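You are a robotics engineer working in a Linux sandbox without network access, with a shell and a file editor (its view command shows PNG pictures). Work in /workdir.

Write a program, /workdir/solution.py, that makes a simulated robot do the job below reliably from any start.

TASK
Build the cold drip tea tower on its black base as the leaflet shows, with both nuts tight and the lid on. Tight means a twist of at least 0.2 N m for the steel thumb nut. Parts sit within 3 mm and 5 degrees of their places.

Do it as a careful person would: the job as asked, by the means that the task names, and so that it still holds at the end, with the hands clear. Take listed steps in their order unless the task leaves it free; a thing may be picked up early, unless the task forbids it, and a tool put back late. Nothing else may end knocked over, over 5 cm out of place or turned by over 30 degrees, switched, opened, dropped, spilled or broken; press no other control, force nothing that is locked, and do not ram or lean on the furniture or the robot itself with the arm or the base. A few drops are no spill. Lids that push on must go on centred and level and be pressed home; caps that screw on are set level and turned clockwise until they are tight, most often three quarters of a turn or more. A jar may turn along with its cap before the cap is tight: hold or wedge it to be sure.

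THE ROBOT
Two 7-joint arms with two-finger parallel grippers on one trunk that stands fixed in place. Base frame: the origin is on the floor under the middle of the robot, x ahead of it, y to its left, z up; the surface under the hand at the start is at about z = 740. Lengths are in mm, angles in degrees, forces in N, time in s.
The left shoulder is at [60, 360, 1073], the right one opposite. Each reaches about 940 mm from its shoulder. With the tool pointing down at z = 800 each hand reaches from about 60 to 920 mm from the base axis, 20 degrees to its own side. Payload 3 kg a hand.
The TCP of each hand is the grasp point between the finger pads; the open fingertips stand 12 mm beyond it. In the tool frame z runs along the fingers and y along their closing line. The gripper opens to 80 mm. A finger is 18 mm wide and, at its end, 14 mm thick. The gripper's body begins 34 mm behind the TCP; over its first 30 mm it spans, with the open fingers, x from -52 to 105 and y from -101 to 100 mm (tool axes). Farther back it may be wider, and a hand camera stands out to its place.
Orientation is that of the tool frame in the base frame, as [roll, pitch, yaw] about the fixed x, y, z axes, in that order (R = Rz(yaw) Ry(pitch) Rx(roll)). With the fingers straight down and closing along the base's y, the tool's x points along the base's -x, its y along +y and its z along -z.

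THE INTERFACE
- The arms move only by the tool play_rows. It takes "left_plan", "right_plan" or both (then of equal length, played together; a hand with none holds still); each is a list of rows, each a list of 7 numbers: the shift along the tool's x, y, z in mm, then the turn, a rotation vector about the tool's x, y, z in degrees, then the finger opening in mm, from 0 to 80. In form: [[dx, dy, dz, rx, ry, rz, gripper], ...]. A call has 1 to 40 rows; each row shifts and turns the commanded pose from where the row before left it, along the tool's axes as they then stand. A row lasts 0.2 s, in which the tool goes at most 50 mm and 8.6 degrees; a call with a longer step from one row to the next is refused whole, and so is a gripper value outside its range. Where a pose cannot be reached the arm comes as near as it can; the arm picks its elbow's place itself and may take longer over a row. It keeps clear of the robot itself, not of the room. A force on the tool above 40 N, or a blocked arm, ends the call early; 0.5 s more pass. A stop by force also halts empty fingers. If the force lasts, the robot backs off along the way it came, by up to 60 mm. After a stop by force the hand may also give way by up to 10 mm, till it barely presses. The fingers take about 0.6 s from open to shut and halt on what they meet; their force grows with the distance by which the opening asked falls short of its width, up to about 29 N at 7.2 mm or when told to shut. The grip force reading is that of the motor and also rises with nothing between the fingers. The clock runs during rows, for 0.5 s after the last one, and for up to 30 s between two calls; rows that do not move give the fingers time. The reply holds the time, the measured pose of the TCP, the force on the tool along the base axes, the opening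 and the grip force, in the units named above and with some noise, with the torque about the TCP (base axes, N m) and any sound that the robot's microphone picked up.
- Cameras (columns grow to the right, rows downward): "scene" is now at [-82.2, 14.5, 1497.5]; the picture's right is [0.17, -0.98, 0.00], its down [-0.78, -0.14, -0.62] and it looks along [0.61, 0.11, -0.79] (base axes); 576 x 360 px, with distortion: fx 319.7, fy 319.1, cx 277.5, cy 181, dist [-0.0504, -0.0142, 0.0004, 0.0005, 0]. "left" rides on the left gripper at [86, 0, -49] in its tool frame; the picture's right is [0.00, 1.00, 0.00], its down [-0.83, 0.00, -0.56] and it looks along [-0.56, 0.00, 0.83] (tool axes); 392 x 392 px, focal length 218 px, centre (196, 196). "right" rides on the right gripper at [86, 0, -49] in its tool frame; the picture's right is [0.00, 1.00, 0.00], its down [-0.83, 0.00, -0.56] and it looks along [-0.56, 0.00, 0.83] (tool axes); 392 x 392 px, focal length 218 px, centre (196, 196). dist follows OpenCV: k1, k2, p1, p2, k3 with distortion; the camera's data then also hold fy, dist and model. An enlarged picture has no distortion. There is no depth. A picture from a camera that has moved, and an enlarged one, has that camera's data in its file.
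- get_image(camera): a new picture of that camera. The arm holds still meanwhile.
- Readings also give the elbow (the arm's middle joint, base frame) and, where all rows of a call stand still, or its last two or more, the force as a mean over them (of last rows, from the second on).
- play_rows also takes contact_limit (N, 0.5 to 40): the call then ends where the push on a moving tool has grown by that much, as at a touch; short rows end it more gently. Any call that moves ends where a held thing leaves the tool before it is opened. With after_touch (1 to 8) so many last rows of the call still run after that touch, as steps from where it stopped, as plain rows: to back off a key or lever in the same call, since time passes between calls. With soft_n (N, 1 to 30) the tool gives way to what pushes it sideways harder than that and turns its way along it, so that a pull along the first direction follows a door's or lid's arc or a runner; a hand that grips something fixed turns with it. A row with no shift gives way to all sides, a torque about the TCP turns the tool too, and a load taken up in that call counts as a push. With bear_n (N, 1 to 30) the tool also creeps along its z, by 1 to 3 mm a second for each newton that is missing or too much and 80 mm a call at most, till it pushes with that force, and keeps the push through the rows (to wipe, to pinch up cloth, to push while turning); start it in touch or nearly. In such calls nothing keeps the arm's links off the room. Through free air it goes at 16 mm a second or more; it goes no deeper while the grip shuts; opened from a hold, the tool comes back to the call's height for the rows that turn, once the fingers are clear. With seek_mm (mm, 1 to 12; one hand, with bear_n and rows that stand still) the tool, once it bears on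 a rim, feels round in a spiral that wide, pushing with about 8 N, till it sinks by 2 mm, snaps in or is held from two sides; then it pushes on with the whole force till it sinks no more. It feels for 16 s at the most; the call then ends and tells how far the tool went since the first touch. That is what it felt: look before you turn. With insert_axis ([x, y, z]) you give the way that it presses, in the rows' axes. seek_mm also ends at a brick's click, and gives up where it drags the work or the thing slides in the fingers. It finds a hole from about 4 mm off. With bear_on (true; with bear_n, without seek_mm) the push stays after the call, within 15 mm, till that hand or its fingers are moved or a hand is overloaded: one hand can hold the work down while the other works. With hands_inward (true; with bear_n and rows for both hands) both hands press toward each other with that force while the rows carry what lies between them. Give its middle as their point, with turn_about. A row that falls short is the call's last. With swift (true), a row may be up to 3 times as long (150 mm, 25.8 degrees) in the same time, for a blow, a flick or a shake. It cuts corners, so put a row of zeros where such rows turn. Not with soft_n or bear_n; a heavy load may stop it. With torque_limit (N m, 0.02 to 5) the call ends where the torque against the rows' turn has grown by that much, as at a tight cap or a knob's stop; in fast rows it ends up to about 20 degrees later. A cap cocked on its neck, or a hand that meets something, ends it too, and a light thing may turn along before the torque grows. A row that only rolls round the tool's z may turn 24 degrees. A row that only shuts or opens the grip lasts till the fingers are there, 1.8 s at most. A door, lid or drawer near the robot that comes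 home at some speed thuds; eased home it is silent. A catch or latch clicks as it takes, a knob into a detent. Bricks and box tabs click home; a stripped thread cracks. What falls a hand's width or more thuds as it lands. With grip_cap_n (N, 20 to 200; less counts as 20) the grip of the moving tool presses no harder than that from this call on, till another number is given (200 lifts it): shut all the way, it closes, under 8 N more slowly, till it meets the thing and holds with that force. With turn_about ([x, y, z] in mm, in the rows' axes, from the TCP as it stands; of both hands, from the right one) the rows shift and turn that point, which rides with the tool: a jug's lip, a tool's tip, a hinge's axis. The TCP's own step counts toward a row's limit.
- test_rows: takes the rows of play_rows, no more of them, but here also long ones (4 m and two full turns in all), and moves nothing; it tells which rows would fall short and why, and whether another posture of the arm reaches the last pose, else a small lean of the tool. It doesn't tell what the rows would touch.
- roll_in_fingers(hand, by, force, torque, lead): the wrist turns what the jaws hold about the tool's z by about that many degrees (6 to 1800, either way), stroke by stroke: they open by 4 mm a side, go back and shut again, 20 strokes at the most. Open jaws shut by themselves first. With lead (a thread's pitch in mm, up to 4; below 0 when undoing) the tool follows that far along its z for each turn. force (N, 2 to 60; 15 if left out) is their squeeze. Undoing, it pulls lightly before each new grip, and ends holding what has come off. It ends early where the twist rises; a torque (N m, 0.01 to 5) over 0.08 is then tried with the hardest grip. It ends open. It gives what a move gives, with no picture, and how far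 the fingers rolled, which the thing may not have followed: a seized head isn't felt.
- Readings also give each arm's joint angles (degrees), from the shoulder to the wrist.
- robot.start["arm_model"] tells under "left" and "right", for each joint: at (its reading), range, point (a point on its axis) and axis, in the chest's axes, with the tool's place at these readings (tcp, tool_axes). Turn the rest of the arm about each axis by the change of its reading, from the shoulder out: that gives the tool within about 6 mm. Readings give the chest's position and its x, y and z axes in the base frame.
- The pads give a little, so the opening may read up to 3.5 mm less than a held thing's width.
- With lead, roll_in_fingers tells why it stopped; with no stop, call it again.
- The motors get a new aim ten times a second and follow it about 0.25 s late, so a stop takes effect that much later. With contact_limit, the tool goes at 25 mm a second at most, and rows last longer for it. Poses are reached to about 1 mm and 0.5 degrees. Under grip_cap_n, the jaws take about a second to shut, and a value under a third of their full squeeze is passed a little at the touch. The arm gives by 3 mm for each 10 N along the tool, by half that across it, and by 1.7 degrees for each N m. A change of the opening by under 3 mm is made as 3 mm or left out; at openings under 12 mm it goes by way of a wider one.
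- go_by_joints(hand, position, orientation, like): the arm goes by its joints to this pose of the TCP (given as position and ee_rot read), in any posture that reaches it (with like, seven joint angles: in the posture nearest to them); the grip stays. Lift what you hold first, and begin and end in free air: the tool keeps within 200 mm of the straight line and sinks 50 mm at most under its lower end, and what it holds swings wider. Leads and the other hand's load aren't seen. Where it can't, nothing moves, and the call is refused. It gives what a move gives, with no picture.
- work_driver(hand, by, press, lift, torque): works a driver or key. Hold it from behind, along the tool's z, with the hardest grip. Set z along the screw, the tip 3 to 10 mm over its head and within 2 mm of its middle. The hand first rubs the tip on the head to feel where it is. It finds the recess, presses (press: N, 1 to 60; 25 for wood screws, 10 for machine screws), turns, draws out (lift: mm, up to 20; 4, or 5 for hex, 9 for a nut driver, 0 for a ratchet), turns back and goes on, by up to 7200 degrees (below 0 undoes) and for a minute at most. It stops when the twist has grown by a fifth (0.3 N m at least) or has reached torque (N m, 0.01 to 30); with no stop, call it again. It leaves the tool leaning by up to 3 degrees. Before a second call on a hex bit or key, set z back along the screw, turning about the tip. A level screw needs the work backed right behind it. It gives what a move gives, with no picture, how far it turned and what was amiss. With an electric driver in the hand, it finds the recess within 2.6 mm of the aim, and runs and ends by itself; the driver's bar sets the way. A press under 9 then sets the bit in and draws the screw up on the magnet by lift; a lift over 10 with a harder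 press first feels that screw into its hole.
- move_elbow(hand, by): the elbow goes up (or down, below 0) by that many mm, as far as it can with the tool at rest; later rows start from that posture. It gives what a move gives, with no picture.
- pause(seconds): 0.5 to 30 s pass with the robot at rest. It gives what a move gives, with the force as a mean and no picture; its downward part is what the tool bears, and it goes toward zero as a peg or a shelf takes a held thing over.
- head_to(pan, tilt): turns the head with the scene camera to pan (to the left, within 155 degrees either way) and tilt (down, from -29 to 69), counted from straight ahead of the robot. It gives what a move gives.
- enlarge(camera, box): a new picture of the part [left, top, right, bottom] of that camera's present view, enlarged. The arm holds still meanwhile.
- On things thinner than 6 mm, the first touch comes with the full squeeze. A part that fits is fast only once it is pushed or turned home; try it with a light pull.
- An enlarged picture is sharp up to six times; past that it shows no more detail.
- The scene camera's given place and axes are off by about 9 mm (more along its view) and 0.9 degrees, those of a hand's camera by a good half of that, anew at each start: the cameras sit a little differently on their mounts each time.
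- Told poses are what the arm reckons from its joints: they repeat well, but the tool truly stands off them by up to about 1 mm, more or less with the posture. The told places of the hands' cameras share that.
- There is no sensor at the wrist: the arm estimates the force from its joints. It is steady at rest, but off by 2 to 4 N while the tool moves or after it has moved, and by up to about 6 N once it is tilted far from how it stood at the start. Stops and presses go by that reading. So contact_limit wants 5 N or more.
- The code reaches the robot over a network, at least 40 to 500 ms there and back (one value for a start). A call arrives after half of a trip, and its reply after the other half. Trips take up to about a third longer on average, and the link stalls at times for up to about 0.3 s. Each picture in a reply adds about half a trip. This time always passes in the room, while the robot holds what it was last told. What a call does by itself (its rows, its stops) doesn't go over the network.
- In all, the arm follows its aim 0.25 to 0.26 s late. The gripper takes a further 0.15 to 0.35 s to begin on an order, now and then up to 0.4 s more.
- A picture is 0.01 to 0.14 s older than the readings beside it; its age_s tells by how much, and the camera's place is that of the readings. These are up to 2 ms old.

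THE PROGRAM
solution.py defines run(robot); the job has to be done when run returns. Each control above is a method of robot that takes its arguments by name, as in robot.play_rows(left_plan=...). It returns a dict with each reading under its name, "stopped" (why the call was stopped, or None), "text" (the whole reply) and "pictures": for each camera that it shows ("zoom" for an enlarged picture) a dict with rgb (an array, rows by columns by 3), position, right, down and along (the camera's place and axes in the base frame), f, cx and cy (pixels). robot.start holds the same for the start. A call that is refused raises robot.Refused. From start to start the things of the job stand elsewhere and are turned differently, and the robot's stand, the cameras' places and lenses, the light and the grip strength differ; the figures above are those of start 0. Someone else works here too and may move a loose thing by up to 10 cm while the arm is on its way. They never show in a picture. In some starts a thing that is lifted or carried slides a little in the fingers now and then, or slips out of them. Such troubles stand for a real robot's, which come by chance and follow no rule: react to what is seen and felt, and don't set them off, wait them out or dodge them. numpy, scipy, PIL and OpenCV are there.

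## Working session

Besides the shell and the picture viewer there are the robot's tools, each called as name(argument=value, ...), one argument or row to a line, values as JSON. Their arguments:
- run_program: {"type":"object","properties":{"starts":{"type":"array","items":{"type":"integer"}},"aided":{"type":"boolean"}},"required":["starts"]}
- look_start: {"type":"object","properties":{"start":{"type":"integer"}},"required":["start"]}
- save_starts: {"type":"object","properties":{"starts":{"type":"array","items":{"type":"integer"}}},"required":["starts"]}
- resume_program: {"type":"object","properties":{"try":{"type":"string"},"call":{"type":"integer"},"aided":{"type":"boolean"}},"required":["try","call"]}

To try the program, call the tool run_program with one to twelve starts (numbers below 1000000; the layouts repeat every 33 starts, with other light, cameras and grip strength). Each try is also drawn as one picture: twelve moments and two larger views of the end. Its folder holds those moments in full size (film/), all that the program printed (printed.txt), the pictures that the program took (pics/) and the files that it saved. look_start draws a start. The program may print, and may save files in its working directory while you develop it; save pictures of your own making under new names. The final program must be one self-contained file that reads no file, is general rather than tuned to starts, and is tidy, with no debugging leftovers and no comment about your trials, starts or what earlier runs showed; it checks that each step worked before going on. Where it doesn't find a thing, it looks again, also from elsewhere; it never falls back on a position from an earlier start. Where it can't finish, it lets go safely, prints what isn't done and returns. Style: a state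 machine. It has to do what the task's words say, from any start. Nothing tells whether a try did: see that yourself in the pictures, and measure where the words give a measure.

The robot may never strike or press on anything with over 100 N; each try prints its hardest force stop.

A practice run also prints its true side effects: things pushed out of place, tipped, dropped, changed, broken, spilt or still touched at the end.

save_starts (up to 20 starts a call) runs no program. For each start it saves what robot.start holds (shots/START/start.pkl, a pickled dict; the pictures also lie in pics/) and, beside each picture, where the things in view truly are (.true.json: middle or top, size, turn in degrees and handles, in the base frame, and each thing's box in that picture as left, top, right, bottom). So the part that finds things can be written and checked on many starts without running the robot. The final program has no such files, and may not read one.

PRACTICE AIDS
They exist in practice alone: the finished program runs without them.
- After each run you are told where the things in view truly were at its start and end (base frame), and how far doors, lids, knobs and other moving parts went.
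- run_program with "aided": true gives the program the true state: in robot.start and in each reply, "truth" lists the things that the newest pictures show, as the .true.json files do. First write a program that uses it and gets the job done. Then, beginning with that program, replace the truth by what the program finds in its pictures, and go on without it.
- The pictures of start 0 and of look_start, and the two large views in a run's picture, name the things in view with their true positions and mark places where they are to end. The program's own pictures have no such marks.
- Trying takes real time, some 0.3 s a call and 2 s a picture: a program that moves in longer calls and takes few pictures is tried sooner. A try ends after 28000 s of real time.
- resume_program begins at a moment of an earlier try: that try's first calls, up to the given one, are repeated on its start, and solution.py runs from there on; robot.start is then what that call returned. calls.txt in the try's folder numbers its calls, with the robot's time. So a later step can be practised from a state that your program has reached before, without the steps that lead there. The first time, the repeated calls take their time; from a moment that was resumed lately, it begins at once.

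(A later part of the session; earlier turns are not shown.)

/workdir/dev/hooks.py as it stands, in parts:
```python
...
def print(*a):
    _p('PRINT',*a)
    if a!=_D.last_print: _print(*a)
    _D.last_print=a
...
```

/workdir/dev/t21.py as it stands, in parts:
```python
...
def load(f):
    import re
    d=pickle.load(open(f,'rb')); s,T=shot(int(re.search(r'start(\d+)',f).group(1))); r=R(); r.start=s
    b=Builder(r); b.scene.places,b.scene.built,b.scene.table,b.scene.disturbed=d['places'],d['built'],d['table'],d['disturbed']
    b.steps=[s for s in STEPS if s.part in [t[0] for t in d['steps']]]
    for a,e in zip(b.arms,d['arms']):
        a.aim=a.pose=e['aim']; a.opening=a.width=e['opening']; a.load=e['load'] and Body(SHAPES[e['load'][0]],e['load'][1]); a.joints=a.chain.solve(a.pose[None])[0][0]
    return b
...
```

```bash
cd /workdir; cat src/f_planner.py; cat dev/hooks.py
```

```text
# ---------------------------------------------------------------------------------------------
# Grips, and the choice among them
# ---------------------------------------------------------------------------------------------

# pose is the tool's in the part's frame; seats tells whether the part can go into the tower so.
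# Slanted fingers may stay short of that pose, and take a far part with their tips.
Grip = namedtuple("Grip", "pose width opening cost seats short", defaults=(False, 0.0))
# lift is the way from the pose back to where the hand is free.
Pick = namedtuple("Pick", "arm grip pose lift merit")
# tool is the tool's pose for letting go of a part, and pose the part's after that.
Rest = namedtuple("Rest", "tool pose lift useful")

HOVER = 100.0
MOST_TILT = 51.0
TIP_GAP = 2.5               # between the fingertips and what a part rests on


def far_grips(pose, width, opening):
    return [Grip(pose, width, opening, 8 + short, short=short) for short in (6, 12, 17, 21)
            if short < 11 + width / 5]


def round_grips(height, slanted_height, width, opening):
    """Grips on a standing round part; slanted ones reach farther."""
    grips = [Grip(tool_pose((0, 0, height), 0), width, opening, 0, True)]
    for tilt in (-15, 15, -22, 22, -30, 30, -38, 38, -45, 45):
        grips.append(Grip(tool_pose((0, 0, slanted_height), 0, tilt), width, opening, abs(tilt) / 6))
    grips.append(Grip(tool_pose((0, 0, slanted_height), 0, -22), width, opening, 14, short=6))
    return grips + far_grips(tool_pose((0, 0, slanted_height), 0, -47), width, opening)


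def shelf_grips(hole, low):
    """Grips on a shelf.  If it sits low, the hand passes the posts only with a finger in its hole."""
    inner = np.sqrt(hole ** 2 - 9 ** 2)
    grips = [Grip(tool_pose((0, side * (29 + inner) / 2, 14.5), 0), 29 - inner, 43 - inner, 20 * (not low), True)
             for side in (-1, 1)]
    for x, tilt in itertools.product((0, -30, 30, -60, 60), (0, -18, 18, -33, 33)):
        cost = abs(tilt) / 6 + abs(x) / 15
        grips.append(Grip(tool_pose((x, 0, 15 + 2 * bool(tilt)), 0, tilt), 58, 80, cost, not (low or cost)))
    for tilt in (0, -12, 12, -22, 22):
        inner = np.sqrt(hole ** 2 - (9 + abs(tilt) / 14) ** 2)
        pose = tool_pose(((82 + inner) / 2, -tilt / 12, 16.5), 90, tilt)
        grips.append(Grip(pose, 82 - inner, 80, 8 + abs(tilt) / 3))
    return grips


STANDING_GRIPS = {
    "flask": round_grips(48, 46, 56, 76),
    "dark shelf": shelf_grips(19, low=True),
    "green glass": round_grips(64, 70, 52, 76),
    "sieve": round_grips(57, 53, 14, 40),
    "pale shelf": shelf_grips(16, low=False),
    "first nut": round_grips(16, 17, 25, 48),
    "second nut": round_grips(16, 17, 25, 48),
    "blue glass": round_grips(80, 86, 58, 80),
    "lid": round_grips(28, 29, 18, 44),
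}
# For fallen parts: the grip's height on the axis where the fingers lean against it by 45, 90
# and 135 degrees, the width there, and the opening.
FALLEN_GRIPS = {
    "flask": ((44, 28, 16), 56, 76),
    "green glass": ((64, 50, 28), 52, 74),
    "sieve": ((49, 49, 49), 14, 40),
    "first nut": ((15, 10, 6), 25, 48),
    "second nut": ((15, 10, 6), 25, 48),
    "blue glass": ((82, 55, 29), 58, 80),
    "lid": ((10, 10, 8), 59, 80),
}


def grips_for(name, pose):
    if not posture(pose):
        return STANDING_GRIPS[name]
    (heights, width, opening), grips = FALLEN_GRIPS[name], []
    for slant, side in itertools.product((0, -15, 15, -30, 30, -38, 38, -45, 45, -50, 50), (-1, 1)):
        tilt = wrapped(side * (lean(pose) + slant))
        tool = tool_pose((0, 0, np.interp(abs(tilt), (45, 90, 135), heights)), 0, tilt)
        grips.append(Grip(tool, width, opening, abs(slant) / 6))
        grips += far_grips(tool, width, opening)[:3] if abs(slant) == 45 else []
    return grips


def workable(tools):
    """Which of the tool poses point down enough, with a closing line that is level enough."""
    return (tools[..., 2, 2] < -np.cos(np.radians(MOST_TILT))) & (abs(tools[..., 2, 1]) < 0.45)


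def ways_to_rest(shape, grip_pose, opening):
    """For a part held so: pairs of the tool's pose at letting go and the part's, most upright first.

    They are counted from a point of the table.  The part may be let go a little tipped.
    """
    ways = []
    for rest in shape.leans:
        for share, side in itertools.product((0, 0.5, -0.5, 1, -1), (1, -1) if 0 < rest < 180 else (1,)):
            tool = shape.resting(side * rest + share * shape.steady) @ grip_pose
            short = max(0.0, 1.5 - lowest(tool, finger_shape(round(opening)).corners))
            if workable(tool) and short < 4 and lowest(tool, PALM.corners) + short > 3.5:
                ways.append((shifted(tool, short * UP), shape.resting(side * rest)))
            if not shape.steady:
                break
    return ways


def best_pose(arm, poses, cloud, opening, lift):
    """Of some tool poses that are come at from above, the index of the roomiest, and its merit."""
    ways = np.linspace(0, lift, int(lift / 35) + 2)
    joints, ease = arm.chain.solve(backed(poses[:, None], ways).reshape(-1, 4, 4))
    joints, ease = joints.reshape(len(poses), -1, 7), ease.reshape(len(poses), -1).min(1)

    def merit_of(index, count):
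        gap = arm.chain.gaps(joints[index, :count], cloud, opening).min() if ease[index] >= 0 else 0.0
        return 12 * np.log(min(gap, 40) / 3) + 6 * np.log(min(ease[index] + 1, 40)) if gap > 2.5 else -np.inf

    # The whole way down is checked only for those that are best at its end.
    merits, checked = [merit_of(index, 1) for index in range(len(poses))], set()
    while (best := int(np.argmax(merits))) not in checked:
        merits[best] = merit_of(best, len(ways))
        checked.add(best)
    return best, merits[best]


# The wrist's twist, the hand's height, and the direction in which the camera then sees the base.
BASE_VIEWS = ((0, 1130, 0, 0), (-70, 1070, 0.5, -0.3), (-30, 1070, -0.5, -0.3), (30, 1050, 0, -0.45),
              (90, 1070, 0.5, -0.3), (125, 1070, -0.5, -0.3))


class Planner:
    """Chooses hands, grips and places."""

    def __init__(self, scene, arms):
        self.scene, self.arms = scene, arms
        self.failed = []            # the picks with which the next part could not be taken

    def cloud(self, arm, *left_out):
        """What that arm has to keep clear of while the other is stowed."""
        return np.vstack([cloud_of(self.scene.bodies(*left_out))]
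                         + [other.stowed for other in self.arms if other is not arm])

    def cloud_at_seat(self, arm, step):
        return self.cloud(arm, step.part, *[step.support] * bool(step.rim))

    def lift(self, point):
        """How far the hand has to rise from a part that rests at the point till it is free."""
        return max(HOVER, (self.scene.tower_top() + 30 - point[2]) * self.scene.over_base(point, 125))

    def views_of_base(self, arm):
        """Tool poses that show the base from several sides and distances."""
        middle, cloud, found = self.scene.places["base"][:3, 3] + 105 * UP, self.cloud(arm), []
        outwards = bearing(middle - arm.chain.shoulder)
        for twist, height, aside, down in BASE_VIEWS:
            for share, tilt in itertools.product((1.0, 0.75, 0.5), (0, 10, 20)):
                pose = tool_pose((0, 0, height), outwards + share * twist * arm.chain.sense, tilt)
                camera = pose @ CAMERA_MOUNT
                ray, way = camera[:3, :3] @ [aside * arm.chain.sense, down, 1], middle - camera[:3, 3]
                pose = shifted(pose, way - ray * way[2] / ray[2])
                joints, ease = arm.chain.solve(pose[None])
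                if ease[0] > 8 and arm.chain.gaps(joints, cloud, 80)[0] > ROOM:
                    found.append(pose)
                    break
        return found

    def seating(self, arm, step, grip_pose, opening):
        """The best tool pose that seats the part held so, and its merit."""
        seat = self.scene.seat(step)
        poses = seat @ SHAPES[step.part].spins @ grip_pose
        lift = self.scene.tower_top() + 30 - seat[2, 3]
        index, merit = best_pose(arm, poses, self.cloud_at_seat(arm, step), opening, lift)
        return poses[index], merit

    def seaters(self, step):
        """The pairs of arm and grip that can seat the part, each with its merit."""
        merits = [(arm, grip, self.seating(arm, step, grip.pose, grip.width + 6)[1])
                  for arm in self.arms for grip in STANDING_GRIPS[step.part] if grip.seats]
        return [entry for entry in merits if np.isfinite(entry[2])]

    def picks(self, step, pose, choices):
        """The ways to take the part at that pose, best first; a choice is an arm, a grip and a merit."""
        shape, found = SHAPES[step.part], []
        level = lowest(pose, shape.corners)
        lift = self.lift(np.r_[pose[:2, 3], level])
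        if step.rim and self.scene.in_seat(step, pose):
            level = self.scene.seat(step, step.rim)[2, 3] - TIP_GAP / 2
            clouds = {arm: self.cloud_at_seat(arm, step) for arm in self.arms}
        else:
            clouds = {arm: self.cloud(arm, step.part) for arm in self.arms}
        for arm, grip, bonus in choices:
            tools = pose @ shape.spins @ grip.pose
            tools = shifted(tools, -grip.short * unit(tools[:, :3, 2] * [1, 1, 0]))
            deep = np.maximum(0, level + TIP_GAP - lowest(tools, finger_shape(round(grip.opening)).corners))
            tools = backed(tools, deep / way_out(tools)[:, 2].clip(0.1))[workable(tools) & (deep < 10)]
            for failed in (pick.pose for pick in self.failed if pick.arm is arm):
                tools, bonus = tools[abs((tools - failed) * [40, 40, 40, 1]).max((1, 2)) > 15], bonus - 15
            if len(tools):
                index, merit = best_pose(arm, tools, clouds[arm], grip.opening, lift)
                merit += bonus - grip.cost - 20 * abs(tools[index, 2, 1])
                found += [Pick(arm, grip, tools[index], lift, merit)] if np.isfinite(merit) else []
        return sorted(found, key=lambda pick: -pick.merit)

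    def useful_picks(self, step, pose, seaters):
        """The picks that get a standing part into the tower, or a fallen one more upright."""
        if not posture(pose):
            return self.picks(step, pose, seaters)
        choices = []
        for grip in grips_for(step.part, pose):
            ways = ways_to_rest(SHAPES[step.part], grip.pose, grip.opening)
            if ways and posture(ways[0][1]) < posture(pose):
                choices += [(arm, grip, 0.0) for arm in self.arms]
        return self.picks(step, pose, choices)

    def spots(self, name):
        """Poses on the table with room around them for the part, the best first."""
        shape, cloud = SHAPES[name], cloud_of(self.scene.bodies(name))
        level, found = np.column_stack([cloud[:, :2], np.full(len(cloud), TABLE + 5)]), []
        yaws = np.arange(0, 180, 30) if shape.symmetry == 180 else [0]
        for x, y, yaw in grid(np.arange(280, 820, 35), np.arange(-420, 420, 35), yaws):
            pose = frame((x, y, TABLE), yaw)
            room = length(level - pose[:3, 3]).min() - shape.radius
            if shape.symmetry == 180 and -55 < room < 70:
                room = shape.distance(apply(inverse(pose), level)).min()
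            if room > 22 and self.scene.on_table((x, y), 90):
                found.append((apart(pose, self.scene.places["base"])[0] / 10 - min(room, 70), pose))
        return [pose for _, pose in sorted(found, key=lambda entry: entry[0])]

    def relay(self, step, arm, load, opening, seaters):
        """Where to set a held part down, as upright as can be, so that it can go on from there."""
        cloud, spots = self.cloud(arm, step.part), self.spots(step.part)[:90]
        best, most = None, -np.inf
        for tool, resting in ways_to_rest(load.shape, inverse(load.pose), opening):
            good = tried = 0
            for spot in spots:
                placings, lift = spot @ load.shape.spins, self.lift(spot[:3, 3])
                index, merit = best_pose(arm, placings @ tool, cloud, opening, lift)
                if np.isfinite(merit):
                    onward = self.useful_picks(step, placings[index] @ resting, seaters)
                    good, tried = good + bool(onward), tried + 1
                    merit += onward[0].merit - good if onward else -1000
                    rest = Rest(placings[index] @ tool, placings[index] @ resting, lift, bool(onward))
                    best, most = (rest, merit) if merit > most else (best, most)
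                if good == 8 or tried == 24:
                    break
            if good:
                break
        return best

    def choose(self, step):
        """How to take the part, and whether it can go straight into the tower."""
        shape, pose, seaters = *self.scene.body(step.part), self.seaters(step)
        if not seaters:
            raise Trouble("neither hand has room to put the part into the tower")
        useful = self.useful_picks(step, pose, seaters)
        if useful and not posture(pose):
            return useful[0], True
        choices = itertools.product(self.arms, grips_for(step.part, pose), [0.0])
        for picks, worst in ((useful, posture(pose) - 1), (self.picks(step, pose, choices), posture(pose))):
            for pick in picks[:6]:
                load = Body(shape, inverse(pick.pose) @ shape.aligned(pose, pick.pose))
                rest = self.relay(step, pick.arm, load, pick.grip.opening, seaters)
                if rest and rest.useful and posture(rest.pose) <= worst:
                    return pick, False
        self.failed.clear()
        raise Trouble("neither hand can get at the part")


# ============================ development hooks (not part of the final program) ================
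import pickle as _pickle, time as _time, traceback as _tb, os as _os
from PIL import Image as _Image
np.set_printoptions(precision=2, suppress=True, linewidth=220)
_NAMES={'tea tower base':'base','amber tea flask':'flask','green leaf glass':'green glass','blue water glass':'blue glass','dark lower shelf':'dark shelf','pale upper shelf':'pale shelf','leaf sieve':'sieve','wooden tower lid':'lid','steel thumb nut':'nut','tea tower leaflet':'leaflet'}
class _D: last_print=None; state=''; t=0; calls=0; pics=0; builder=None; log=[]; truth=[]; n=0; last=None
_LOG=open('log.txt','w'); _print=print
def _p(*a): _print(f'[{_D.t:6.1f} c{_D.calls}]',*a,file=_LOG,flush=True)
def print(*a):
    _p('PRINT',*a)
    if a!=_D.last_print: _print(*a)
    _D.last_print=a
class _Robot:
    def __init__(s,r): s._r=r; s.start=r.start; s.Refused=r.Refused
    def __getattr__(s,k):
        f=getattr(s._r,k)
        def g(**kw):
            try: res=f(**kw)
            except s._r.Refused as e:
                _p('REFUSED',k,e,{a:np.round(b,1) for a,b in kw.items() if a in('position','orientation','like')}); raise
            _D.calls+=1; _D.t=res.get('t',_D.t)
            if k in('get_image','enlarge'):
                _D.pics+=1
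                if 'truth' in res: _D.truth=res['truth']
                return res
            _D.last=res
            side=kw.get('hand') or ('left' if 'left_plan' in kw else 'right')
            extra=[l for l in res['text'].split('\n') if l and not l.startswith(('stopped','t:','left_','right_','chest','head','left joints','right joints','truth'))]
            if k!='head_to' and (VERBOSE or extra or res['stopped']):
                rows=kw.get(side+'_plan')
                _p('   ',k if not rows else f'rows{len(rows)}',side[0],res[side+'_position'],res[side+'_ee_rot'],'F',res[side+'_wrist_force'],'M',res[side+'_moment'],'w',res[side+'_gripper_width'],'j',[int(round(j)) for j in res[side+'_joint angles']],(res['stopped'] or '').replace('the force on the tool changed by as much as was asked','TOUCH').split('; the commanded')[0],[e for e in extra if e not in _D.log] or '')
                _D.log=[e for e in extra if 'so far' in e]
            return res
        return g
def _pose(p): return f'{p[:3,3]} yaw {bearing(p[:3,0]):.2f} lean {lean(p):.2f}'
def _overlay(view,bodies,others,tag):
    im=cv2.resize(view.rgb,None,fx=2,fy=2,interpolation=cv2.INTER_CUBIC).copy()
    for b in bodies:
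        pts,_=view.outline(b,others)
        for u,v in view.project(pts)*2: cv2.circle(im,(int(u*8-4),int(v*8-4)),6,(255,0,255),-1,cv2.LINE_AA,3)
    _D.n+=1; _Image.fromarray(im).save(f'o{_D.n:03d}_{tag.replace(" ","_")}.jpg',quality=85)
def _name(shape): return next((n for n,s in SHAPES.items() if s is shape),'base' if isinstance(shape,Tower) else '?')
def _pack(v): return dict(rgb=v.rgb,told=v.told,focal=v.focal,centre=v.centre,nominal=v.nominal,mount=v.camera.mount,tints=list(v.camera.tints),tool=getattr(v,'tool',None),width=getattr(v,'width',80))
def _dump(kind,**kw):
    for k in ('views',):
        kw[k]=[_pack(v) for v in kw[k]]
    kw['places']=dict(_D.builder.scene.places); kw['built']=list(_D.builder.scene.built); kw['truth']=_D.truth
    _pickle.dump(kw,open(f'd{_D.n:03d}_{kind}.pkl','wb'))
def _true(name,pose):
    c=[t for t in _D.truth if _NAMES.get(t['name']) and _NAMES[t['name']] in name]
    if not c: return ''
    mid=apply(pose,[0,0,SHAPES[name].corners[:,2].max()/2])
    t=min(c,key=lambda t:length(np.array(t['centre'])-mid))
    return f"| truth-est {np.array(t['centre'])-mid} yaw {t['yaw']} tilt {t.get('tilt')}"
def _wrap(owner,name,after):
    f=getattr(owner,name) if not isinstance(owner,dict) else owner[name]
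    def g(*a,**k):
        r=f(*a,**k); after(r,*a,**k); return r
    if isinstance(owner,dict): owner[name]=g
    else: setattr(owner,name,g)
_G=globals()
def _a_look(r,arm,*a,**k): r.width=arm.width
_wrap(Arm,'look',_a_look)
def _a_held(r,view,load):
    n=_name(load.shape); d=r.pose@inverse(load.pose)
    _p('  held',n,f'q {r.quality:.2f} foot {r.pose[:3,3]} moved {r.pose[:3,3]-load.pose[:3,3]} turn {rotation_vector(d[:3,:3])}',_true(n,view.tool@r.pose))
    _overlay(view,[Body(load.shape,view.tool@r.pose)],[],'held_'+n); _dump('held',views=[view],name=n,prior=load.pose,fit=tuple(r))
_wrap(_G,'measure_held',_a_held)
_accept=Scene.accept
def _acc(s,name,views,fits,held=()):
    old=s.places.get(name); shape,others=s.target(name); before=dict(s.places)
    r=_accept(s,name,views,fits,held)
    if not fits: _p('  accept',name,'no fits'); return r
    best=max(fits,key=lambda f:f.quality); pose=s.places[name] if r and name not in s.built else best.pose
    caller=__import__('sys')._getframe(1).f_code.co_name
    if caller!='confirm' or name==(_D.builder.steps[0].part if _D.builder.steps else '') or name=='base' or not r or apart(old,pose)[0]>2:
        _p('  accept',caller,name,r,'q',np.array(sorted([f.quality for f in fits])[::-1][:4]),f'col {colour_match(views,Body(shape,best.pose),[*others,*held]):.2f}',_pose(pose),'moved',pose[:3,3]-old[:3,3] if old is not None else '',_true(name,pose))
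        v=(clearest(views,Body(shape,pose),others,1) or views)[0]
        _overlay(v,[Body(shape,pose)],[*others,*held],caller+'_'+name)
        if len(views)==1: _dump('measure',views=views,name=name,prior=old,fit=tuple(best),before=before,held=[(_name(o.shape),o.pose) for o in held])
    return r
Scene.accept=_acc
_adjust=Scene.adjust
def _adj(s,name,views,held):
    old=s.places[name]; r=_adjust(s,name,views,held); new=s.places[name]
    _p('  adjust',name,r,_pose(new),'moved',new[:3,3]-old[:3,3],_true(name,new)); _overlay(views[0],[s.body(name)],s.bodies(name)+held,'adjust_'+name)
    return r
Scene.adjust=_adj
def _a_table(r,s,views):
    _D.n+=1; _dump('survey',views=views)
    if 'leaflet' in s.places: _p('  leaflet',_pose(s.places['leaflet']),_true('leaflet',s.places['leaflet']))
_wrap(Scene,'find_table',_a_table)
def _a_cal(r,camera,sightings,base): _p('  calibrate',len(sightings),_pose(r[0]),f'miss {r[1]:.2f}',camera.mount[:3,3],rotation_vector(camera.mount[:3,:3]))
_wrap(_G,'calibrate',_a_cal)
def _a_sight(r,view,*a):
    if r[0].quality<0.75: _p('  sight_base q',round(r[0].quality,2)); _overlay(view,[Body(SHAPES['base'],r[0].pose)],[],'sight')
_wrap(_G,'sight_base',_a_sight)
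def _a_choose(r,pl,step):
    pick=r[0]; j,ease=pick.arm.chain.solve(pick.pose[None]); gaps=pick.arm.chain.gaps(j,pl.cloud(pick.arm,step.part),pick.grip.opening)
    _p('  choose',step.part,pick.arm.side,'direct' if r[1] else 'RELAY',f'w {pick.grip.width:.0f} tilt {180-lean(pick.pose):.0f} gap {gaps[0]:.0f} ease {ease[0]:.0f}',pick.pose[:3,3],f'part lean {lean(pl.scene.places[step.part]):.0f}')
_wrap(Planner,'choose',_a_choose)
def _where(b):
    if not b.arm.load or b.step.support not in b.scene.places: return ''
    rel=inverse(b.scene.seat(b.step))@b.arm.held.pose
    return f"foot {b.foot_height():.1f} (entry {b.step.entry} seat {b.step.seat}) off {rel[:2,3]} lean {lean(rel):.1f} yaw {wrapped(bearing(rel[:3,0]),180):.1f}"
def _a_steer(r,arm,goal,point=(0,0,0),*a,**k): _p('  steer err',apply(goal,point)-apply(arm.pose,point),rotation_vector(goal[:3,:3]@arm.pose[:3,:3].T))
_wrap(Arm,'steer',_a_steer)
def _a_lower(r,arm,*a,**k): _p('  lower','TOUCH' if r else 'free',_where(_D.builder) if _D.state in('align','insert','settle') else '')
_wrap(Arm,'lower',_a_lower)
def _a_feel(r,arm): _p('  FEEL_IN',_where(_D.builder),arm.stopped)
_wrap(Arm,'feel_in',_a_feel)
def _a_intower(r,s,step,views):
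    if r:
        p=s.places[step.part]; _p('  in tower',step.part,'off place',p[:3,3]-s.place(step),f'lean {lean(p):.1f}')
_wrap(Scene,'find_in_tower',_a_intower)
def _a_route(r,arm,goal,cloud,floor): _p('  route',arm.side,len(r),'top',round(max(p[2,3] for p,_ in r)))
if VERBOSE: _wrap(Arm,'route',_a_route)
_rng=np.random.default_rng()
if DROP and DROP[0].startswith('rand'): DROP=list(_rng.choice(['flask','dark','green','sieve','pale','first','second','blue','lid'],int(DROP[0][4:]),replace=False,p=np.array([3,1,3,3,1,2,2,3,3])/21))
def _drop(b):
    "practice: lets the part slip, as the robot's own troubles do"
    arm=b.arm; key=b.step.part.split()[0]
    if key in DROP and arm.load:
        DROP.remove(key); tilt=_rng.uniform(-DROP_TILT,DROP_TILT)
        arm.glide(shifted(arm.aim@frame(pitch=tilt),_rng.uniform(0,60)*UP),30)
        print('INJECTED DROP',key,f'tilt {tilt:.0f}')
        w=arm.opening; row=lambda o:[0,0,0,0,0,0,o]
        b.robot.play_rows(**{arm.side+'_plan':[row(min(80,w+30))]*3}); b.robot.play_rows(**{arm.side+'_plan':[row(w)]*3})
def _a_lift(r,b):
    if r in(State.CARRY,State.SET_DOWN): _drop(b)
_wrap(Builder,'lift',_a_lift)
def _state(name):
    f=getattr(Builder,name)
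    def g(b):
        _D.state=name; _p('STATE',name,b.steps[0].part if b.steps else '',f'cpu {_time.process_time():.0f} pics {_D.pics}')
        if name in('carry','insert','tighten','choose','release','recover','survey','grasp','set_down','check'): _save(b,name)
        if (name,b.steps[0].part if b.steps else '')==STOP_AT: raise SystemExit
        return f(b)
    setattr(Builder,name,g)
def _save(b,state):
    d=dict(state=state,places=b.scene.places,built=b.scene.built,table=b.scene.table,steps=[tuple(s) for s in b.steps],direct=b.direct,tight=b.tight,count=dict(b.count),disturbed=b.scene.disturbed,arm=b.arm and b.arm.side,
      pick=b.pick and (tuple(b.pick.grip),b.pick.pose,b.pick.lift),
      arms=[dict(aim=a.aim,opening=a.opening,load=a.load and (_name(a.load.shape),a.load.pose),mount=a.camera.mount,offsets=a.camera.offsets,tints=a.camera.tints) for a in b.arms])
    _pickle.dump(d,open(f's{_D.calls:04d}_{state}.pkl','wb'))
def _restore(b,d):
    b.scene.places,b.scene.built,b.scene.table=d['places'],d['built'],d['table']
    b.steps=[s for s in STEPS if s.part in [t[0] for t in d['steps']]]; b.direct,b.tight,b.count,b.scene.disturbed=d['direct'],d['tight'],Counter(d['count']),d['disturbed']
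    for a,e in zip(b.arms,d['arms']):
        a.aim,a.opening=e['aim'],e['opening']; a.load=e['load'] and Body(SHAPES[e['load'][0]],e['load'][1])
        a.camera.mount,a.camera.offsets,a.camera.tints=e['mount'],e['offsets'],e['tints']
        if a.side==d['arm']: b.arm=a
    if d['pick']: b.pick=Pick(b.arm,Grip(*d['pick'][0]),d['pick'][1],d['pick'][2],0)
    return State(d['state'])
for _s in State:
    if _s is not State.DONE: _state(_s.value)
def run(robot):
    r=_Robot(robot)
    if RESUME:
        d=_pickle.loads(RESUME); st=dict(d['start']); st.update({k:v for k,v in robot.start.items() if k!='arm_model'})
        if 'left_position' not in robot.start: st.update(r.pause(seconds=0.5))
        r.start=st
    b=_D.builder=Builder(r)
    try:
        if RESUME:
            first=_restore(b,d); b.park=lambda: first
        if 'experiment' in _G: experiment(b)
        else: b.run()
    except SystemExit: pass
    except Exception: _tb.print_exc(file=__import__('sys').stdout)
    _p('END',f'cpu {_time.process_time():.0f} pics {_D.pics}'); _print(f'calls {_D.calls} pics {_D.pics} t {_D.t:.0f} cpu {_time.process_time():.0f}')
```

```bash
cd /workdir; grep -n "roll_in\|STATE tighten\|STATE release\|PRINT" runs/020_start52/log.txt | cut -c1-330 | head -60
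```

```text
158:[ 174.7 c108] STATE release flask cpu 21 pics 33
215:[ 238.2 c140] STATE release dark shelf cpu 22 pics 41
280:[ 305.2 c180] STATE release green glass cpu 24 pics 49
343:[ 368.7 c218] STATE release sieve cpu 25 pics 57
397:[ 419.2 c249] STATE release pale shelf cpu 26 pics 65
493:[ 537.6 c311] STATE tighten first nut cpu 31 pics 79
494:[ 600.6 c312]     roll_in_fingers l [419.1, -44.2, 971.0] [179.3, 0.2, -56.6] F [-0.5, 0.4, -0.4] M [-0.08, -0.17, 0.0] w 37.7 j [18, 7, 31, 126, -4, 48, -186]  ['fingers rolled: 980.0', 'strokes: 6']
495:[ 663.3 c313]     roll_in_fingers l [419.3, -44.7, 967.9] [179.9, 0.3, -57.1] F [0.0, -1.3, 0.5] M [0.13, -0.07, 0.05] w 37.7 j [13, 8, 36, 126, -6, 48, -184]  ['fingers rolled: 900.0', 'strokes: 6']
496:[ 732.6 c314]     roll_in_fingers l [418.7, -44.3, 967.3] [179.9, -0.2, -57.5] F [-1.2, -0.6, 0.0] M [0.03, -0.14, 0.02] w 37.2 j [11, 8, 38, 127, -6, 46, -184]  ['fingers rolled: 900.0', 'strokes: 6']
497:[ 780.6 c315]     roll_in_fingers l [419.2, -44.3, 966.3] [180.0, 0.1, 46.3] F [-0.5, -1.1, 0.1] M [0.04, -0.2, 0.0] w 39.8 j [19, 7, 30, 127, -5, 47, -82] the twist at the wrist rose to the torque asked for ['fingers rolled: 316.0', 'strokes: 6']
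498:[ 780.6 c315] STATE release first nut cpu 31 pics 79
559:[ 835.7 c350] STATE tighten second nut cpu 32 pics 88
560:[ 898.5 c351]     roll_in_fingers l [547.3, -45.6, 972.1] [179.8, 0.3, -51.2] F [-0.7, -0.4, 0.4] M [0.02, -0.1, -0.05] w 37.7 j [4, 26, 40, 105, -20, 56, -179]  ['fingers rolled: 980.0', 'strokes: 6']
561:[ 962.1 c352]     roll_in_fingers l [546.9, -45.4, 971.1] [-179.5, 0.7, -82.1] F [-1.2, -0.7, 1.4] M [0.11, -0.15, 0.03] w 37.7 j [-3, 30, 49, 105, -27, 58, -205]  ['fingers rolled: 930.0', 'strokes: 6']
562:[1024.5 c353]     roll_in_fingers l [547.0, -45.1, 972.0] [-179.9, -0.8, 22.1] F [-1.0, 0.0, 0.1] M [0.02, -0.22, -0.02] w 37.4 j [10, 24, 33, 106, -17, 55, -107] the twist at the wrist rose to the torque asked for ['fingers rolled: 616.0', 'strokes: 6']
563:[1024.5 c353] STATE release second nut cpu 32 pics 88
594:[1047.8 c371] STATE tighten second nut cpu 33 pics 94
595:[1090.2 c372]     roll_in_fingers l [547.1, -44.8, 966.7] [-180.0, -0.3, -70.5] F [-0.3, -1.8, 0.8] M [0.19, -0.08, -0.01] w 39.4 j [5, 26, 39, 106, -19, 55, -198] the twist at the wrist rose to the torque asked for ['fingers rolled: 339.0', 'strokes: 6']
596:[1090.2 c372] STATE release second nut cpu 33 pics 94
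608:[1096.2 c378] PRINT approach, second nut: the left arm has no free way
623:[1102.4 c385] PRINT approach, blue glass: the left arm has no free way
630:[1105.9 c389] PRINT survey, blue glass: the left arm has no free way
637:[1109.7 c393] PRINT survey, blue glass: the left arm has no free way
643:[1111.9 c396] PRINT survey, blue glass: the left arm has no free way
649:[1114.2 c399] PRINT survey, blue glass: the left arm has no free way
655:[1116.5 c402] PRINT survey, blue glass: the left arm has no free way
661:[1118.8 c405] PRINT survey, blue glass: the left arm has no free way
667:[1121.0 c408] PRINT survey, blue glass: the left arm has no free way
673:[1123.3 c411] PRINT survey, blue glass: the left arm has no free way
679:[1125.6 c414] PRINT survey, blue glass: the left arm has no free way
682:[1125.6 c414] PRINT finish, blue glass: the left arm has no free way
684:[1125.6 c414] PRINT finish, blue glass: the left arm has no free way
686:[1125.6 c414] PRINT finish, blue glass: the left arm has no free way
688:[1125.6 c414] PRINT finish, blue glass: the left arm has no free way
689:[1125.6 c414] PRINT Not done; these are not in the tower: blue glass, lid.
```

```bash
cd /workdir; grep -h "roll_in" runs/020_start*/log.txt runs/017_start*/log.txt | sed 's/.*roll_in_fingers //' | awk '{print}' | sed -E 's/F \[[^]]*\] M \[[^]]*\]//' | cut -c1-220 | grep "torque asked" | head -50; python3 -c "
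import pickle
s=pickle.load(open('shots/0/start.pkl','rb'))
for k in ('left','right'): print(s['arm_model'][k]['range'])"
```

```text
r [533.5, 30.1, 967.1] [-179.8, 0.4, -106.1]  w 39.7 j [19, 19, 21, 111, -8, 51, -29] the twist at the wrist rose to the torque asked for ['fingers rolled: 394.0', 'strokes: 5']
l [409.3, 63.7, 964.8] [180.0, 0.4, 124.2]  w 37.7 j [22, -7, 18, 144, 3, 43, -18] the twist at the wrist rose to the torque asked for ['fingers rolled: 544.0', 'strokes: 7']
r [417.1, -101.6, 968.3] [179.8, 0.6, -178.8]  w 37.0 j [17, -10, 19, 147, 5, 43, 31] the twist at the wrist rose to the torque asked for ['fingers rolled: 149.0', 'strokes: 3']
r [544.9, -96.4, 972.8] [179.8, 0.1, -80.4]  w 36.7 j [10, 8, 19, 124, -3, 48, -69] the twist at the wrist rose to the torque asked for ['fingers rolled: 735.0', 'strokes: 7']
r [443.9, 84.1, 967.8] [-179.6, 0.0, -139.6]  w 37.5 j [30, 14, 20, 117, -7, 50, 14] the twist at the wrist rose to the torque asked for ['fingers rolled: 148.0', 'strokes: 4']
r [571.5, 85.9, 968.0] [-179.8, -0.9, 177.8]  w 37.5 j [34, 29, 8, 93, -4, 59, 45] the twist at the wrist rose to the torque asked for ['fingers rolled: 148.0', 'strokes: 4']
r [387.7, -9.8, 966.7] [180.0, 0.0, -161.1]  w 37.8 j [24, -3, 23, 139, 2, 44, 27] the twist at the wrist rose to the torque asked for ['fingers rolled: 325.0', 'strokes: 4']
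r [511.2, 24.0, 966.4] [179.7, -0.3, -172.6]  w 37.4 j [27, 15, 14, 116, -4, 50, 36] the twist at the wrist rose to the torque asked for ['fingers rolled: 148.0', 'strokes: 3']
l [419.2, -44.3, 966.3] [180.0, 0.1, 46.3]  w 39.8 j [19, 7, 30, 127, -5, 47, -82] the twist at the wrist rose to the torque asked for ['fingers rolled: 316.0', 'strokes: 6']
l [547.0, -45.1, 972.0] [-179.9, -0.8, 22.1]  w 37.4 j [10, 24, 33, 106, -17, 55, -107] the twist at the wrist rose to the torque asked for ['fingers rolled: 616.0', 'strokes: 6']
l [547.1, -44.8, 966.7] [-180.0, -0.3, -70.5]  w 39.4 j [5, 26, 39, 106, -19, 55, -198] the twist at the wrist rose to the torque asked for ['fingers rolled: 339.0', 'strokes: 6']
l [428.5, -280.0, 973.6] [179.6, -0.7, 24.0]  w 37.1 j [41, 43, 28, 74, -21, 67, -86] the twist at the wrist rose to the torque asked for ['fingers rolled: 242.0', 'strokes: 4']
r [383.8, -159.9, 965.2] [-180.0, 0.4, -161.2]  w 39.6 j [7, -22, 26, 157, 13, 43, 3] the twist at the wrist rose to the torque asked for ['fingers rolled: 267.0', 'strokes: 5']
r [430.9, 75.3, 966.6] [-179.5, -0.9, -140.6]  w 37.4 j [29, 12, 21, 120, -6, 50, 15] the twist at the wrist rose to the torque asked for ['fingers rolled: 141.0', 'strokes: 4']
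r [559.4, 71.6, 966.1] [-179.7, -0.8, -134.9]  w 36.9 j [28, 26, 15, 99, -8, 57, 1] the twist at the wrist rose to the torque asked for ['fingers rolled: 135.0', 'strokes: 3']
r [431.9, 20.1, 966.7] [179.8, -0.3, -166.5]  w 37.2 j [25, 6, 21, 129, -2, 46, 34] the twist at the wrist rose to the torque asked for ['fingers rolled: 326.0', 'strokes: 4']
r [550.0, 68.6, 968.2] [-179.4, -0.6, -160.9]  w 37.6 j [30, 24, 12, 101, -6, 56, 26] the twist at the wrist rose to the torque asked for ['fingers rolled: 148.0', 'strokes: 4']
l [484.6, -149.3, 967.6] [-179.6, -0.3, -19.1]  w 37.5 j [16, 32, 41, 98, -25, 59, -134] the twist at the wrist rose to the torque asked for ['fingers rolled: 473.0', 'strokes: 5']
l [609.1, -117.3, 967.3] [179.2, -0.6, 73.1]  w 37.5 j [26, 39, 20, 79, -15, 64, -58] the twist at the wrist rose to the torque asked for ['fingers rolled: 576.0', 'strokes: 6']
l [547.6, 122.8, 968.4] [-179.7, 0.2, 61.2]  w 39.4 j [8, 7, 18, 126, -3, 47, -91] the twist at the wrist rose to the torque asked for ['fingers rolled: 257.0', 'strokes: 4']
l [676.1, 130.5, 964.4] [-180.0, -0.9, 68.8]  w 37.6 j [3, 26, 20, 100, -12, 56, -83] the twist at the wrist rose to the torque asked for ['fingers rolled: 268.0', 'strokes: 5']
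l [372.9, -0.2, 967.7] [179.4, -0.7, 65.8]  w 37.6 j [28, -4, 21, 140, 1, 44, -66] the twist at the wrist rose to the torque asked for ['fingers rolled: 100.0', 'strokes: 3']
l [501.8, -7.2, 969.2] [-180.0, 0.7, 34.1]  w 37.6 j [0, 15, 42, 119, -12, 50, -98] the twist at the wrist rose to the torque asked for ['fingers rolled: 290.0', 'strokes: 4']
r [432.8, 91.1, 966.5] [179.8, -0.9, -70.1]  w 39.8 j [22, 15, 30, 117, -11, 51, -52] the twist at the wrist rose to the torque asked for ['fingers rolled: 807.0', 'strokes: 7']
l [519.1, 185.9, 966.9] [179.7, -0.6, 116.5]  w 37.8 j [12, -1, 10, 137, -1, 45, -42] the twist at the wrist rose to the torque asked for ['fingers rolled: 274.0', 'strokes: 4']
l [527.2, 95.9, 967.9] [179.9, 0.0, 75.0]  w 39.5 j [12, 6, 18, 128, -3, 46, -74] the twist at the wrist rose to the torque asked for ['fingers rolled: 241.0', 'strokes: 4']
r [462.4, 206.0, 966.1] [-180.0, 0.2, -105.1]  w 37.4 j [37, 33, 22, 90, -13, 60, -13] the twist at the wrist rose to the torque asked for ['fingers rolled: 594.0', 'strokes: 6']
l [599.6, -39.0, 966.3] [-179.6, 0.4, 4.6]  w 37.7 j [8, 32, 35, 95, -20, 60, -127] the twist at the wrist rose to the torque asked for ['fingers rolled: 142.0', 'strokes: 4']
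r [526.3, 65.4, 968.4] [179.9, 0.2, -52.5]  w 37.1 j [16, 23, 29, 106, -13, 54, -76] the twist at the wrist rose to the torque asked for ['fingers rolled: 223.0', 'strokes: 4']
[[-164.0, 164.0], [-99.0, 99.0], [-164.0, 164.0], [6.0, 174.0], [-164.0, 164.0], [-33.0, 179.0], [-209.0, 119.0]]
[[-164.0, 164.0], [-99.0, 99.0], [-164.0, 164.0], [6.0, 174.0], [-164.0, 164.0], [-33.0, 179.0], [-209.0, 119.0]]
```

```bash
cd /workdir; grep -n "PRINT\|accept inspect\|accept find \|choose" runs/020_start51/log.txt | cut -c1-260 | sed -n 1,80p
```

```text
78:[  89.3 c67]   accept find blue glass True q [0.8] col 0.74 [ 392.14 -106.58  739.76] yaw -0.00 lean 0.01 moved  | truth-est [0.86 0.58 0.04] yaw -17.0 tilt 0
79:[  89.3 c67]   accept find green glass True q [0.56] col 0.97 [756.05  88.95 740.02] yaw -0.00 lean 0.00 moved  | truth-est [-0.05  1.05 -0.17] yaw 21.0 tilt 0
80:[  89.3 c67]   accept find flask True q [0.63] col 0.79 [ 720.43 -144.49  739.66] yaw 0.00 lean 0.00 moved  | truth-est [0.57 1.49 0.34] yaw 46.0 tilt 0
81:[  89.3 c67]   accept find pale shelf True q [0.96] col 0.97 [853.73 -20.18 739.38] yaw 17.13 lean 0.00 moved  | truth-est [0.27 1.18 0.62] yaw -163.0 tilt 0
82:[  89.3 c67]   accept find dark shelf True q [0.89] col 0.94 [ 538.09 -148.57  739.89] yaw 19.21 lean 0.01 moved  | truth-est [0.91 0.57 0.11] yaw -161.0 tilt 0
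83:[  89.3 c67]   accept find lid True q [0.67] col 0.92 [613.65 223.15 739.11] yaw 0.00 lean 0.00 moved  | truth-est [-0.64 -0.15  0.64] yaw 112.0 tilt 0
84:[  89.3 c67]   accept find sieve True q [0.73] col 0.93 [750.25 193.68 740.14] yaw -0.00 lean 0.01 moved  | truth-est [-0.25  0.32  0.06] yaw -168.0 tilt 0
85:[  89.3 c67]   accept find first nut True q [0.82] col 0.97 [385.8  212.58 739.63] yaw 0.06 lean 0.00 moved  | truth-est [0.2  0.42 0.37] yaw -135.0 tilt 0
86:[  89.3 c67]   accept find second nut True q [0.82] col 0.96 [424.85 132.11 739.77] yaw 4.92 lean 0.00 moved  | truth-est [0.15 0.89 0.23] yaw -101.0 tilt 0
88:[  89.3 c67] STATE choose flask cpu 19 pics 23
89:[  89.3 c67]   choose flask right direct w 56 tilt 0 gap 60 ease 51 [ 720.43 -144.49  787.66] part lean 0
150:[ 168.9 c104] STATE choose dark shelf cpu 21 pics 31
151:[ 168.9 c104]   choose dark shelf left direct w 12 tilt 0 gap 48 ease 43 [ 545.61 -170.17  754.39] part lean 0
210:[ 232.5 c139] STATE choose green glass cpu 22 pics 39
211:[ 232.5 c139]   choose green glass left direct w 52 tilt 0 gap 3 ease 38 [756.05  88.95 804.02] part lean 0
266:[ 296.1 c171] STATE choose sieve cpu 23 pics 47
267:[ 296.1 c171]   choose sieve left direct w 14 tilt 0 gap 29 ease 42 [749.29 195.67 797.29] part lean 0
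291:[ 326.5 c186] PRINT lift, sieve: the part has left the fingers
332:[ 381.6 c230]   accept find sieve True q [0.47 0.44 0.43 0.25] col 0.23 [775.21 150.82 761.91] yaw 124.04 lean 106.00 moved  | truth-est [-0.7   2.12  0.03] yaw -141.0 tilt 106
334:[ 381.6 c230] STATE choose sieve cpu 35 pics 67
335:[ 381.6 c230]   choose sieve left RELAY w 14 tilt 30 gap 6 ease 38 [801.57 111.79 757.5 ] part lean 106
346:[ 414.7 c239]   accept inspect sieve True q [0.97 0.25 0.18] col 0.44 [775.9  151.52 761.88] yaw 124.04 lean 106.00 moved [ 0.69  0.7  -0.03] | truth-est [-1.3   1.48  0.06] yaw -141.0 tilt 106
370:[ 456.0 c255] STATE choose sieve cpu 42 pics 73
371:[ 456.0 c255]   choose sieve left RELAY w 14 tilt 38 gap 22 ease 40 [ 582.01 -119.43  757.85] part lean 106
378:[ 464.1 c260]   accept inspect sieve True q [0.66 0.29 0.27] col 0.31 [615.36 -82.44 762.02] yaw 48.00 lean 106.01 moved [ 1.84  1.99 -0.13] | truth-est [ 0.93  0.22 -0.07] yaw 142.0 tilt 106
384:[ 476.4 c265]   accept inspect sieve False q [0.38 0.31] col 0.09 [602.88 -91.15 762.14] yaw 48.32 lean 106.00 moved [-12.48  -8.71   0.12] | truth-est [13.53  8.83 -0.2 ] yaw 142.0 tilt 106
387:[ 480.8 c267]   accept find sieve False q [0.41 0.41 0.41 0.41] col 0.27 [606.52 -98.46 740.  ] yaw 0.00 lean 0.00 moved  | truth-est [ -8.52  -4.54 -14.8 ] yaw 142.0 tilt 106
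388:[ 480.8 c267] PRINT look_around, sieve: the part is not where it was
427:[ 536.3 c310]   accept find sieve False q [0.29 0.22 0.22 0.18] col 0.13 [601.68 -91.82 740.05] yaw -0.00 lean 0.00 moved  | truth-est [ -3.68 -11.18 -14.85] yaw 142.0 tilt 106
451:[ 578.9 c331]   accept find sieve False q [0.25 0.25 0.23 0.22] col 0.13 [601.23 -91.35 740.15] yaw -0.00 lean 0.00 moved  | truth-est [ -3.23 -11.65 -14.95] yaw 142.0 tilt 106
474:[ 622.8 c351]   accept find sieve False q [0.3  0.29 0.29 0.29] col 0.00 [ 954.66 -290.3   761.77] yaw 113.13 lean 106.00 moved  | truth-est [-367.54  212.76    0.17] yaw 142.0 tilt 106
500:[ 676.5 c374]   accept find sieve False q [0.3  0.29 0.29 0.25] col 0.00 [ 954.66 -290.3   761.77] yaw 113.13 lean 106.00 moved  | truth-est [-367.54  212.76    0.17] yaw 142.0 tilt 106
506:[ 676.5 c374] PRINT survey, sieve: the sieve is not seen
544:[ 754.8 c416]   accept find sieve True q [0.51 0.51 0.24 0.22] col 0.25 [614.84 -82.59 761.53] yaw 49.35 lean 106.01 moved  | truth-est [1.19 0.59 0.41] yaw 142.0 tilt 106
546:[ 754.8 c416] STATE choose sieve cpu 157 pics 133
547:[ 754.8 c416]   choose sieve left RELAY w 14 tilt 38 gap 21 ease 39 [ 584.16 -118.32  757.23] part lean 106
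553:[ 774.3 c420]   accept inspect sieve True q [0.71 0.27 0.18] col 0.31 [615.15 -82.54 761.32] yaw 49.35 lean 106.01 moved [ 0.31  0.04 -0.21] | truth-est [1.1  0.36 0.62] yaw 142.0 tilt 106
559:[ 786.7 c425]   accept inspect sieve False q [0.38 0.31 0.28] col 0.08 [602.3  -91.02 761.56] yaw 49.02 lean 106.00 moved [-12.85  -8.48   0.24] | truth-est [13.86  8.92  0.37] yaw 142.0 tilt 106
562:[ 791.0 c427]   accept find sieve False q [0.34 0.3  0.29 0.28] col 0.18 [606.95 -98.06 740.  ] yaw -0.00 lean 0.00 moved  | truth-est [ -8.95  -4.94 -14.8 ] yaw 142.0 tilt 106
563:[ 791.0 c427] PRINT look_around, sieve: the part is not where it was
602:[ 845.6 c470]   accept find sieve False q [0.23 0.23 0.19 0.19] col 0.19 [ 611.44 -104.25  762.  ] yaw -68.49 lean 106.00 moved  | truth-est [ -3.29 -24.51  -0.07] yaw 142.0 tilt 106
626:[ 884.1 c491]   accept find sieve False q [0.28 0.26 0.25 0.24] col 0.00 [ 864.4  -290.15  761.54] yaw 91.08 lean 106.00 moved  | truth-est [-266.92  214.83    0.4 ] yaw 142.0 tilt 106
649:[ 925.9 c511]   accept find sieve False q [0.29 0.28 0.24 0.21] col 0.00 [ 955.33 -298.91  762.15] yaw 167.48 lean 106.00 moved  | truth-est [-384.36  201.91   -0.21] yaw 142.0 tilt 106
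675:[ 977.6 c534]   accept find sieve False q [0.29 0.29 0.28 0.27] col 0.00 [ 955.33 -298.91  762.15] yaw 167.48 lean 106.00 moved  | truth-est [-384.36  201.91   -0.21] yaw 142.0 tilt 106
681:[ 977.6 c534] PRINT survey, sieve: the sieve is not seen
719:[1054.6 c576]   accept find sieve True q [0.5  0.5  0.46 0.3 ] col 0.22 [614.76 -82.53 761.32] yaw 49.57 lean 106.01 moved  | truth-est [1.19 0.61 0.62] yaw 142.0 tilt 106
721:[1054.6 c576] STATE choose sieve cpu 269 pics 193
722:[1054.6 c576]   choose sieve left RELAY w 14 tilt 38 gap 21 ease 39 [ 584.22 -118.39  757.01] part lean 106
728:[1076.4 c580]   accept inspect sieve True q [0.75 0.29 0.22] col 0.29 [614.94 -82.54 761.08] yaw 49.57 lean 106.01 moved [ 0.18 -0.   -0.25] | truth-est [1.3  0.36 0.87] yaw 142.0 tilt 106
734:[1088.8 c585]   accept inspect sieve False q [0.42 0.4  0.3 ] col 0.08 [604.41 -92.71 761.25] yaw 41.51 lean 106.00 moved [-10.53 -10.17   0.17] | truth-est [14.32  8.06  0.69] yaw 142.0 tilt 106
737:[1093.2 c587]   accept find sieve False q [0.39 0.39 0.39 0.39] col 0.22 [601.24 -90.19 739.99] yaw 0.00 lean 0.00 moved  | truth-est [ -3.24 -12.81 -14.79] yaw 142.0 tilt 106
738:[1093.2 c587] PRINT look_around, sieve: the part is not where it was
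777:[1150.3 c630]   accept find sieve False q [0.22 0.22 0.18 0.18] col 0.18 [ 611.2  -104.61  761.95] yaw -68.38 lean 106.00 moved  | truth-est [ -3.   -24.13  -0.01] yaw 142.0 tilt 106
801:[1189.2 c651]   accept find sieve False q [0.22 0.22 0.21 0.19] col 0.18 [ 611.64 -104.62  761.92] yaw -67.12 lean 106.00 moved  | truth-est [ -2.88 -23.89   0.02] yaw 142.0 tilt 106
824:[1230.6 c671]   accept find sieve False q [0.3  0.28 0.27 0.23] col 0.00 [ 932.44 -302.65  762.16] yaw -164.19 lean 106.00 moved  | truth-est [-361.08  192.1    -0.22] yaw 142.0 tilt 106
850:[1285.0 c694]   accept find sieve False q [0.28 0.23 0.2  0.2 ] col 0.01 [1067.11   46.4   762.27] yaw -79.22 lean 106.00 moved  | truth-est [-463.93 -176.6    -0.33] yaw 142.0 tilt 106
856:[1285.0 c694] PRINT survey, sieve: the sieve is not seen
894:[1362.8 c736]   accept find sieve True q [0.49 0.49 0.3  0.29] col 0.24 [614.64 -82.64 761.42] yaw 49.54 lean 106.01 moved  | truth-est [1.32 0.7  0.53] yaw 142.0 tilt 106
896:[1362.8 c736] STATE choose sieve cpu 381 pics 253
897:[1362.8 c736]   choose sieve left RELAY w 14 tilt 38 gap 21 ease 39 [ 584.08 -118.47  757.11] part lean 106
903:[1383.2 c740]   accept inspect sieve True q [0.72 0.31 0.2 ] col 0.30 [615.01 -82.23 761.24] yaw 49.54 lean 106.01 moved [ 0.36  0.41 -0.17] | truth-est [1.26 0.03 0.7 ] yaw 142.0 tilt 106
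909:[1395.6 c745]   accept inspect sieve False q [0.44 0.28] col 0.09 [604.25 -92.29 761.44] yaw 44.38 lean 106.00 moved [-10.75 -10.06   0.19] | truth-est [13.53  8.65  0.5 ] yaw 142.0 tilt 106
912:[1400.0 c747]   accept find sieve False q [0.36 0.36 0.35 0.33] col 0.32 [ 598.87 -111.28  762.14] yaw -45.52 lean 106.00 moved  | truth-est [ 18.52 -11.47  -0.2 ] yaw 142.0 tilt 106
913:[1400.0 c747] PRINT look_around, sieve: the part is not where it was
952:[1454.6 c790]   accept find sieve False q [0.24 0.24 0.19 0.19] col 0.23 [ 609.65 -104.2   762.15] yaw -75.27 lean 106.00 moved  | truth-est [ -4.62 -25.57  -0.21] yaw 142.0 tilt 106
976:[1493.9 c811]   accept find sieve False q [0.24 0.22 0.21 0.2 ] col 0.19 [ 611.28 -104.42  762.14] yaw -67.84 lean 106.00 moved  | truth-est [ -2.84 -24.22  -0.2 ] yaw 142.0 tilt 106
999:[1536.2 c831]   accept find sieve False q [0.27 0.26 0.22 0.21] col 0.00 [ 800.2  -312.64  761.96] yaw -158.13 lean 106.00 moved  | truth-est [-227.9   199.32   -0.02] yaw 142.0 tilt 106
1025:[1590.5 c854]   accept find sieve False q [0.3  0.2  0.19 0.19] col 0.00 [1028.73   51.2   762.07] yaw -124.87 lean 106.00 moved  | truth-est [-446.56 -176.91   -0.13] yaw 142.0 tilt 106
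1031:[1590.5 c854] PRINT survey, sieve: the sieve is not seen
1069:[1668.5 c896]   accept find sieve True q [0.51 0.51 0.23 0.2 ] col 0.25 [614.67 -82.46 761.43] yaw 49.52 lean 106.01 moved  | truth-est [1.3  0.52 0.51] yaw 142.0 tilt 106
1071:[1668.5 c896] STATE choose sieve cpu 489 pics 313
1072:[1668.5 c896]   choose sieve left RELAY w 14 tilt 38 gap 21 ease 39 [ 584.1  -118.29  757.12] part lean 106
1078:[1687.0 c900]   accept inspect sieve True q [0.68 0.27 0.17] col 0.30 [615.12 -82.52 761.31] yaw 49.52 lean 106.01 moved [ 0.44 -0.06 -0.13] | truth-est [1.17 0.3  0.64] yaw 142.0 tilt 106
1084:[1699.4 c905]   accept inspect sieve False q [0.43 0.35 0.31] col 0.09 [604.25 -92.63 761.58] yaw 43.24 lean 106.00 moved [-10.87 -10.11   0.28] | truth-est [13.91  8.6   0.36] yaw 142.0 tilt 106
1087:[1703.7 c907]   accept find sieve False q [0.36 0.36 0.33 0.33] col 0.23 [612.11 -86.78 762.14] yaw -135.62 lean 106.00 moved  | truth-est [-33.9  -35.58  -0.2 ] yaw 142.0 tilt 106
1088:[1703.7 c907] PRINT look_around, sieve: the part is not where it was
1097:[1717.3 c912] PRINT Not done; these are not in the tower: sieve, pale shelf, first nut, second nut, blue glass, lid.
```

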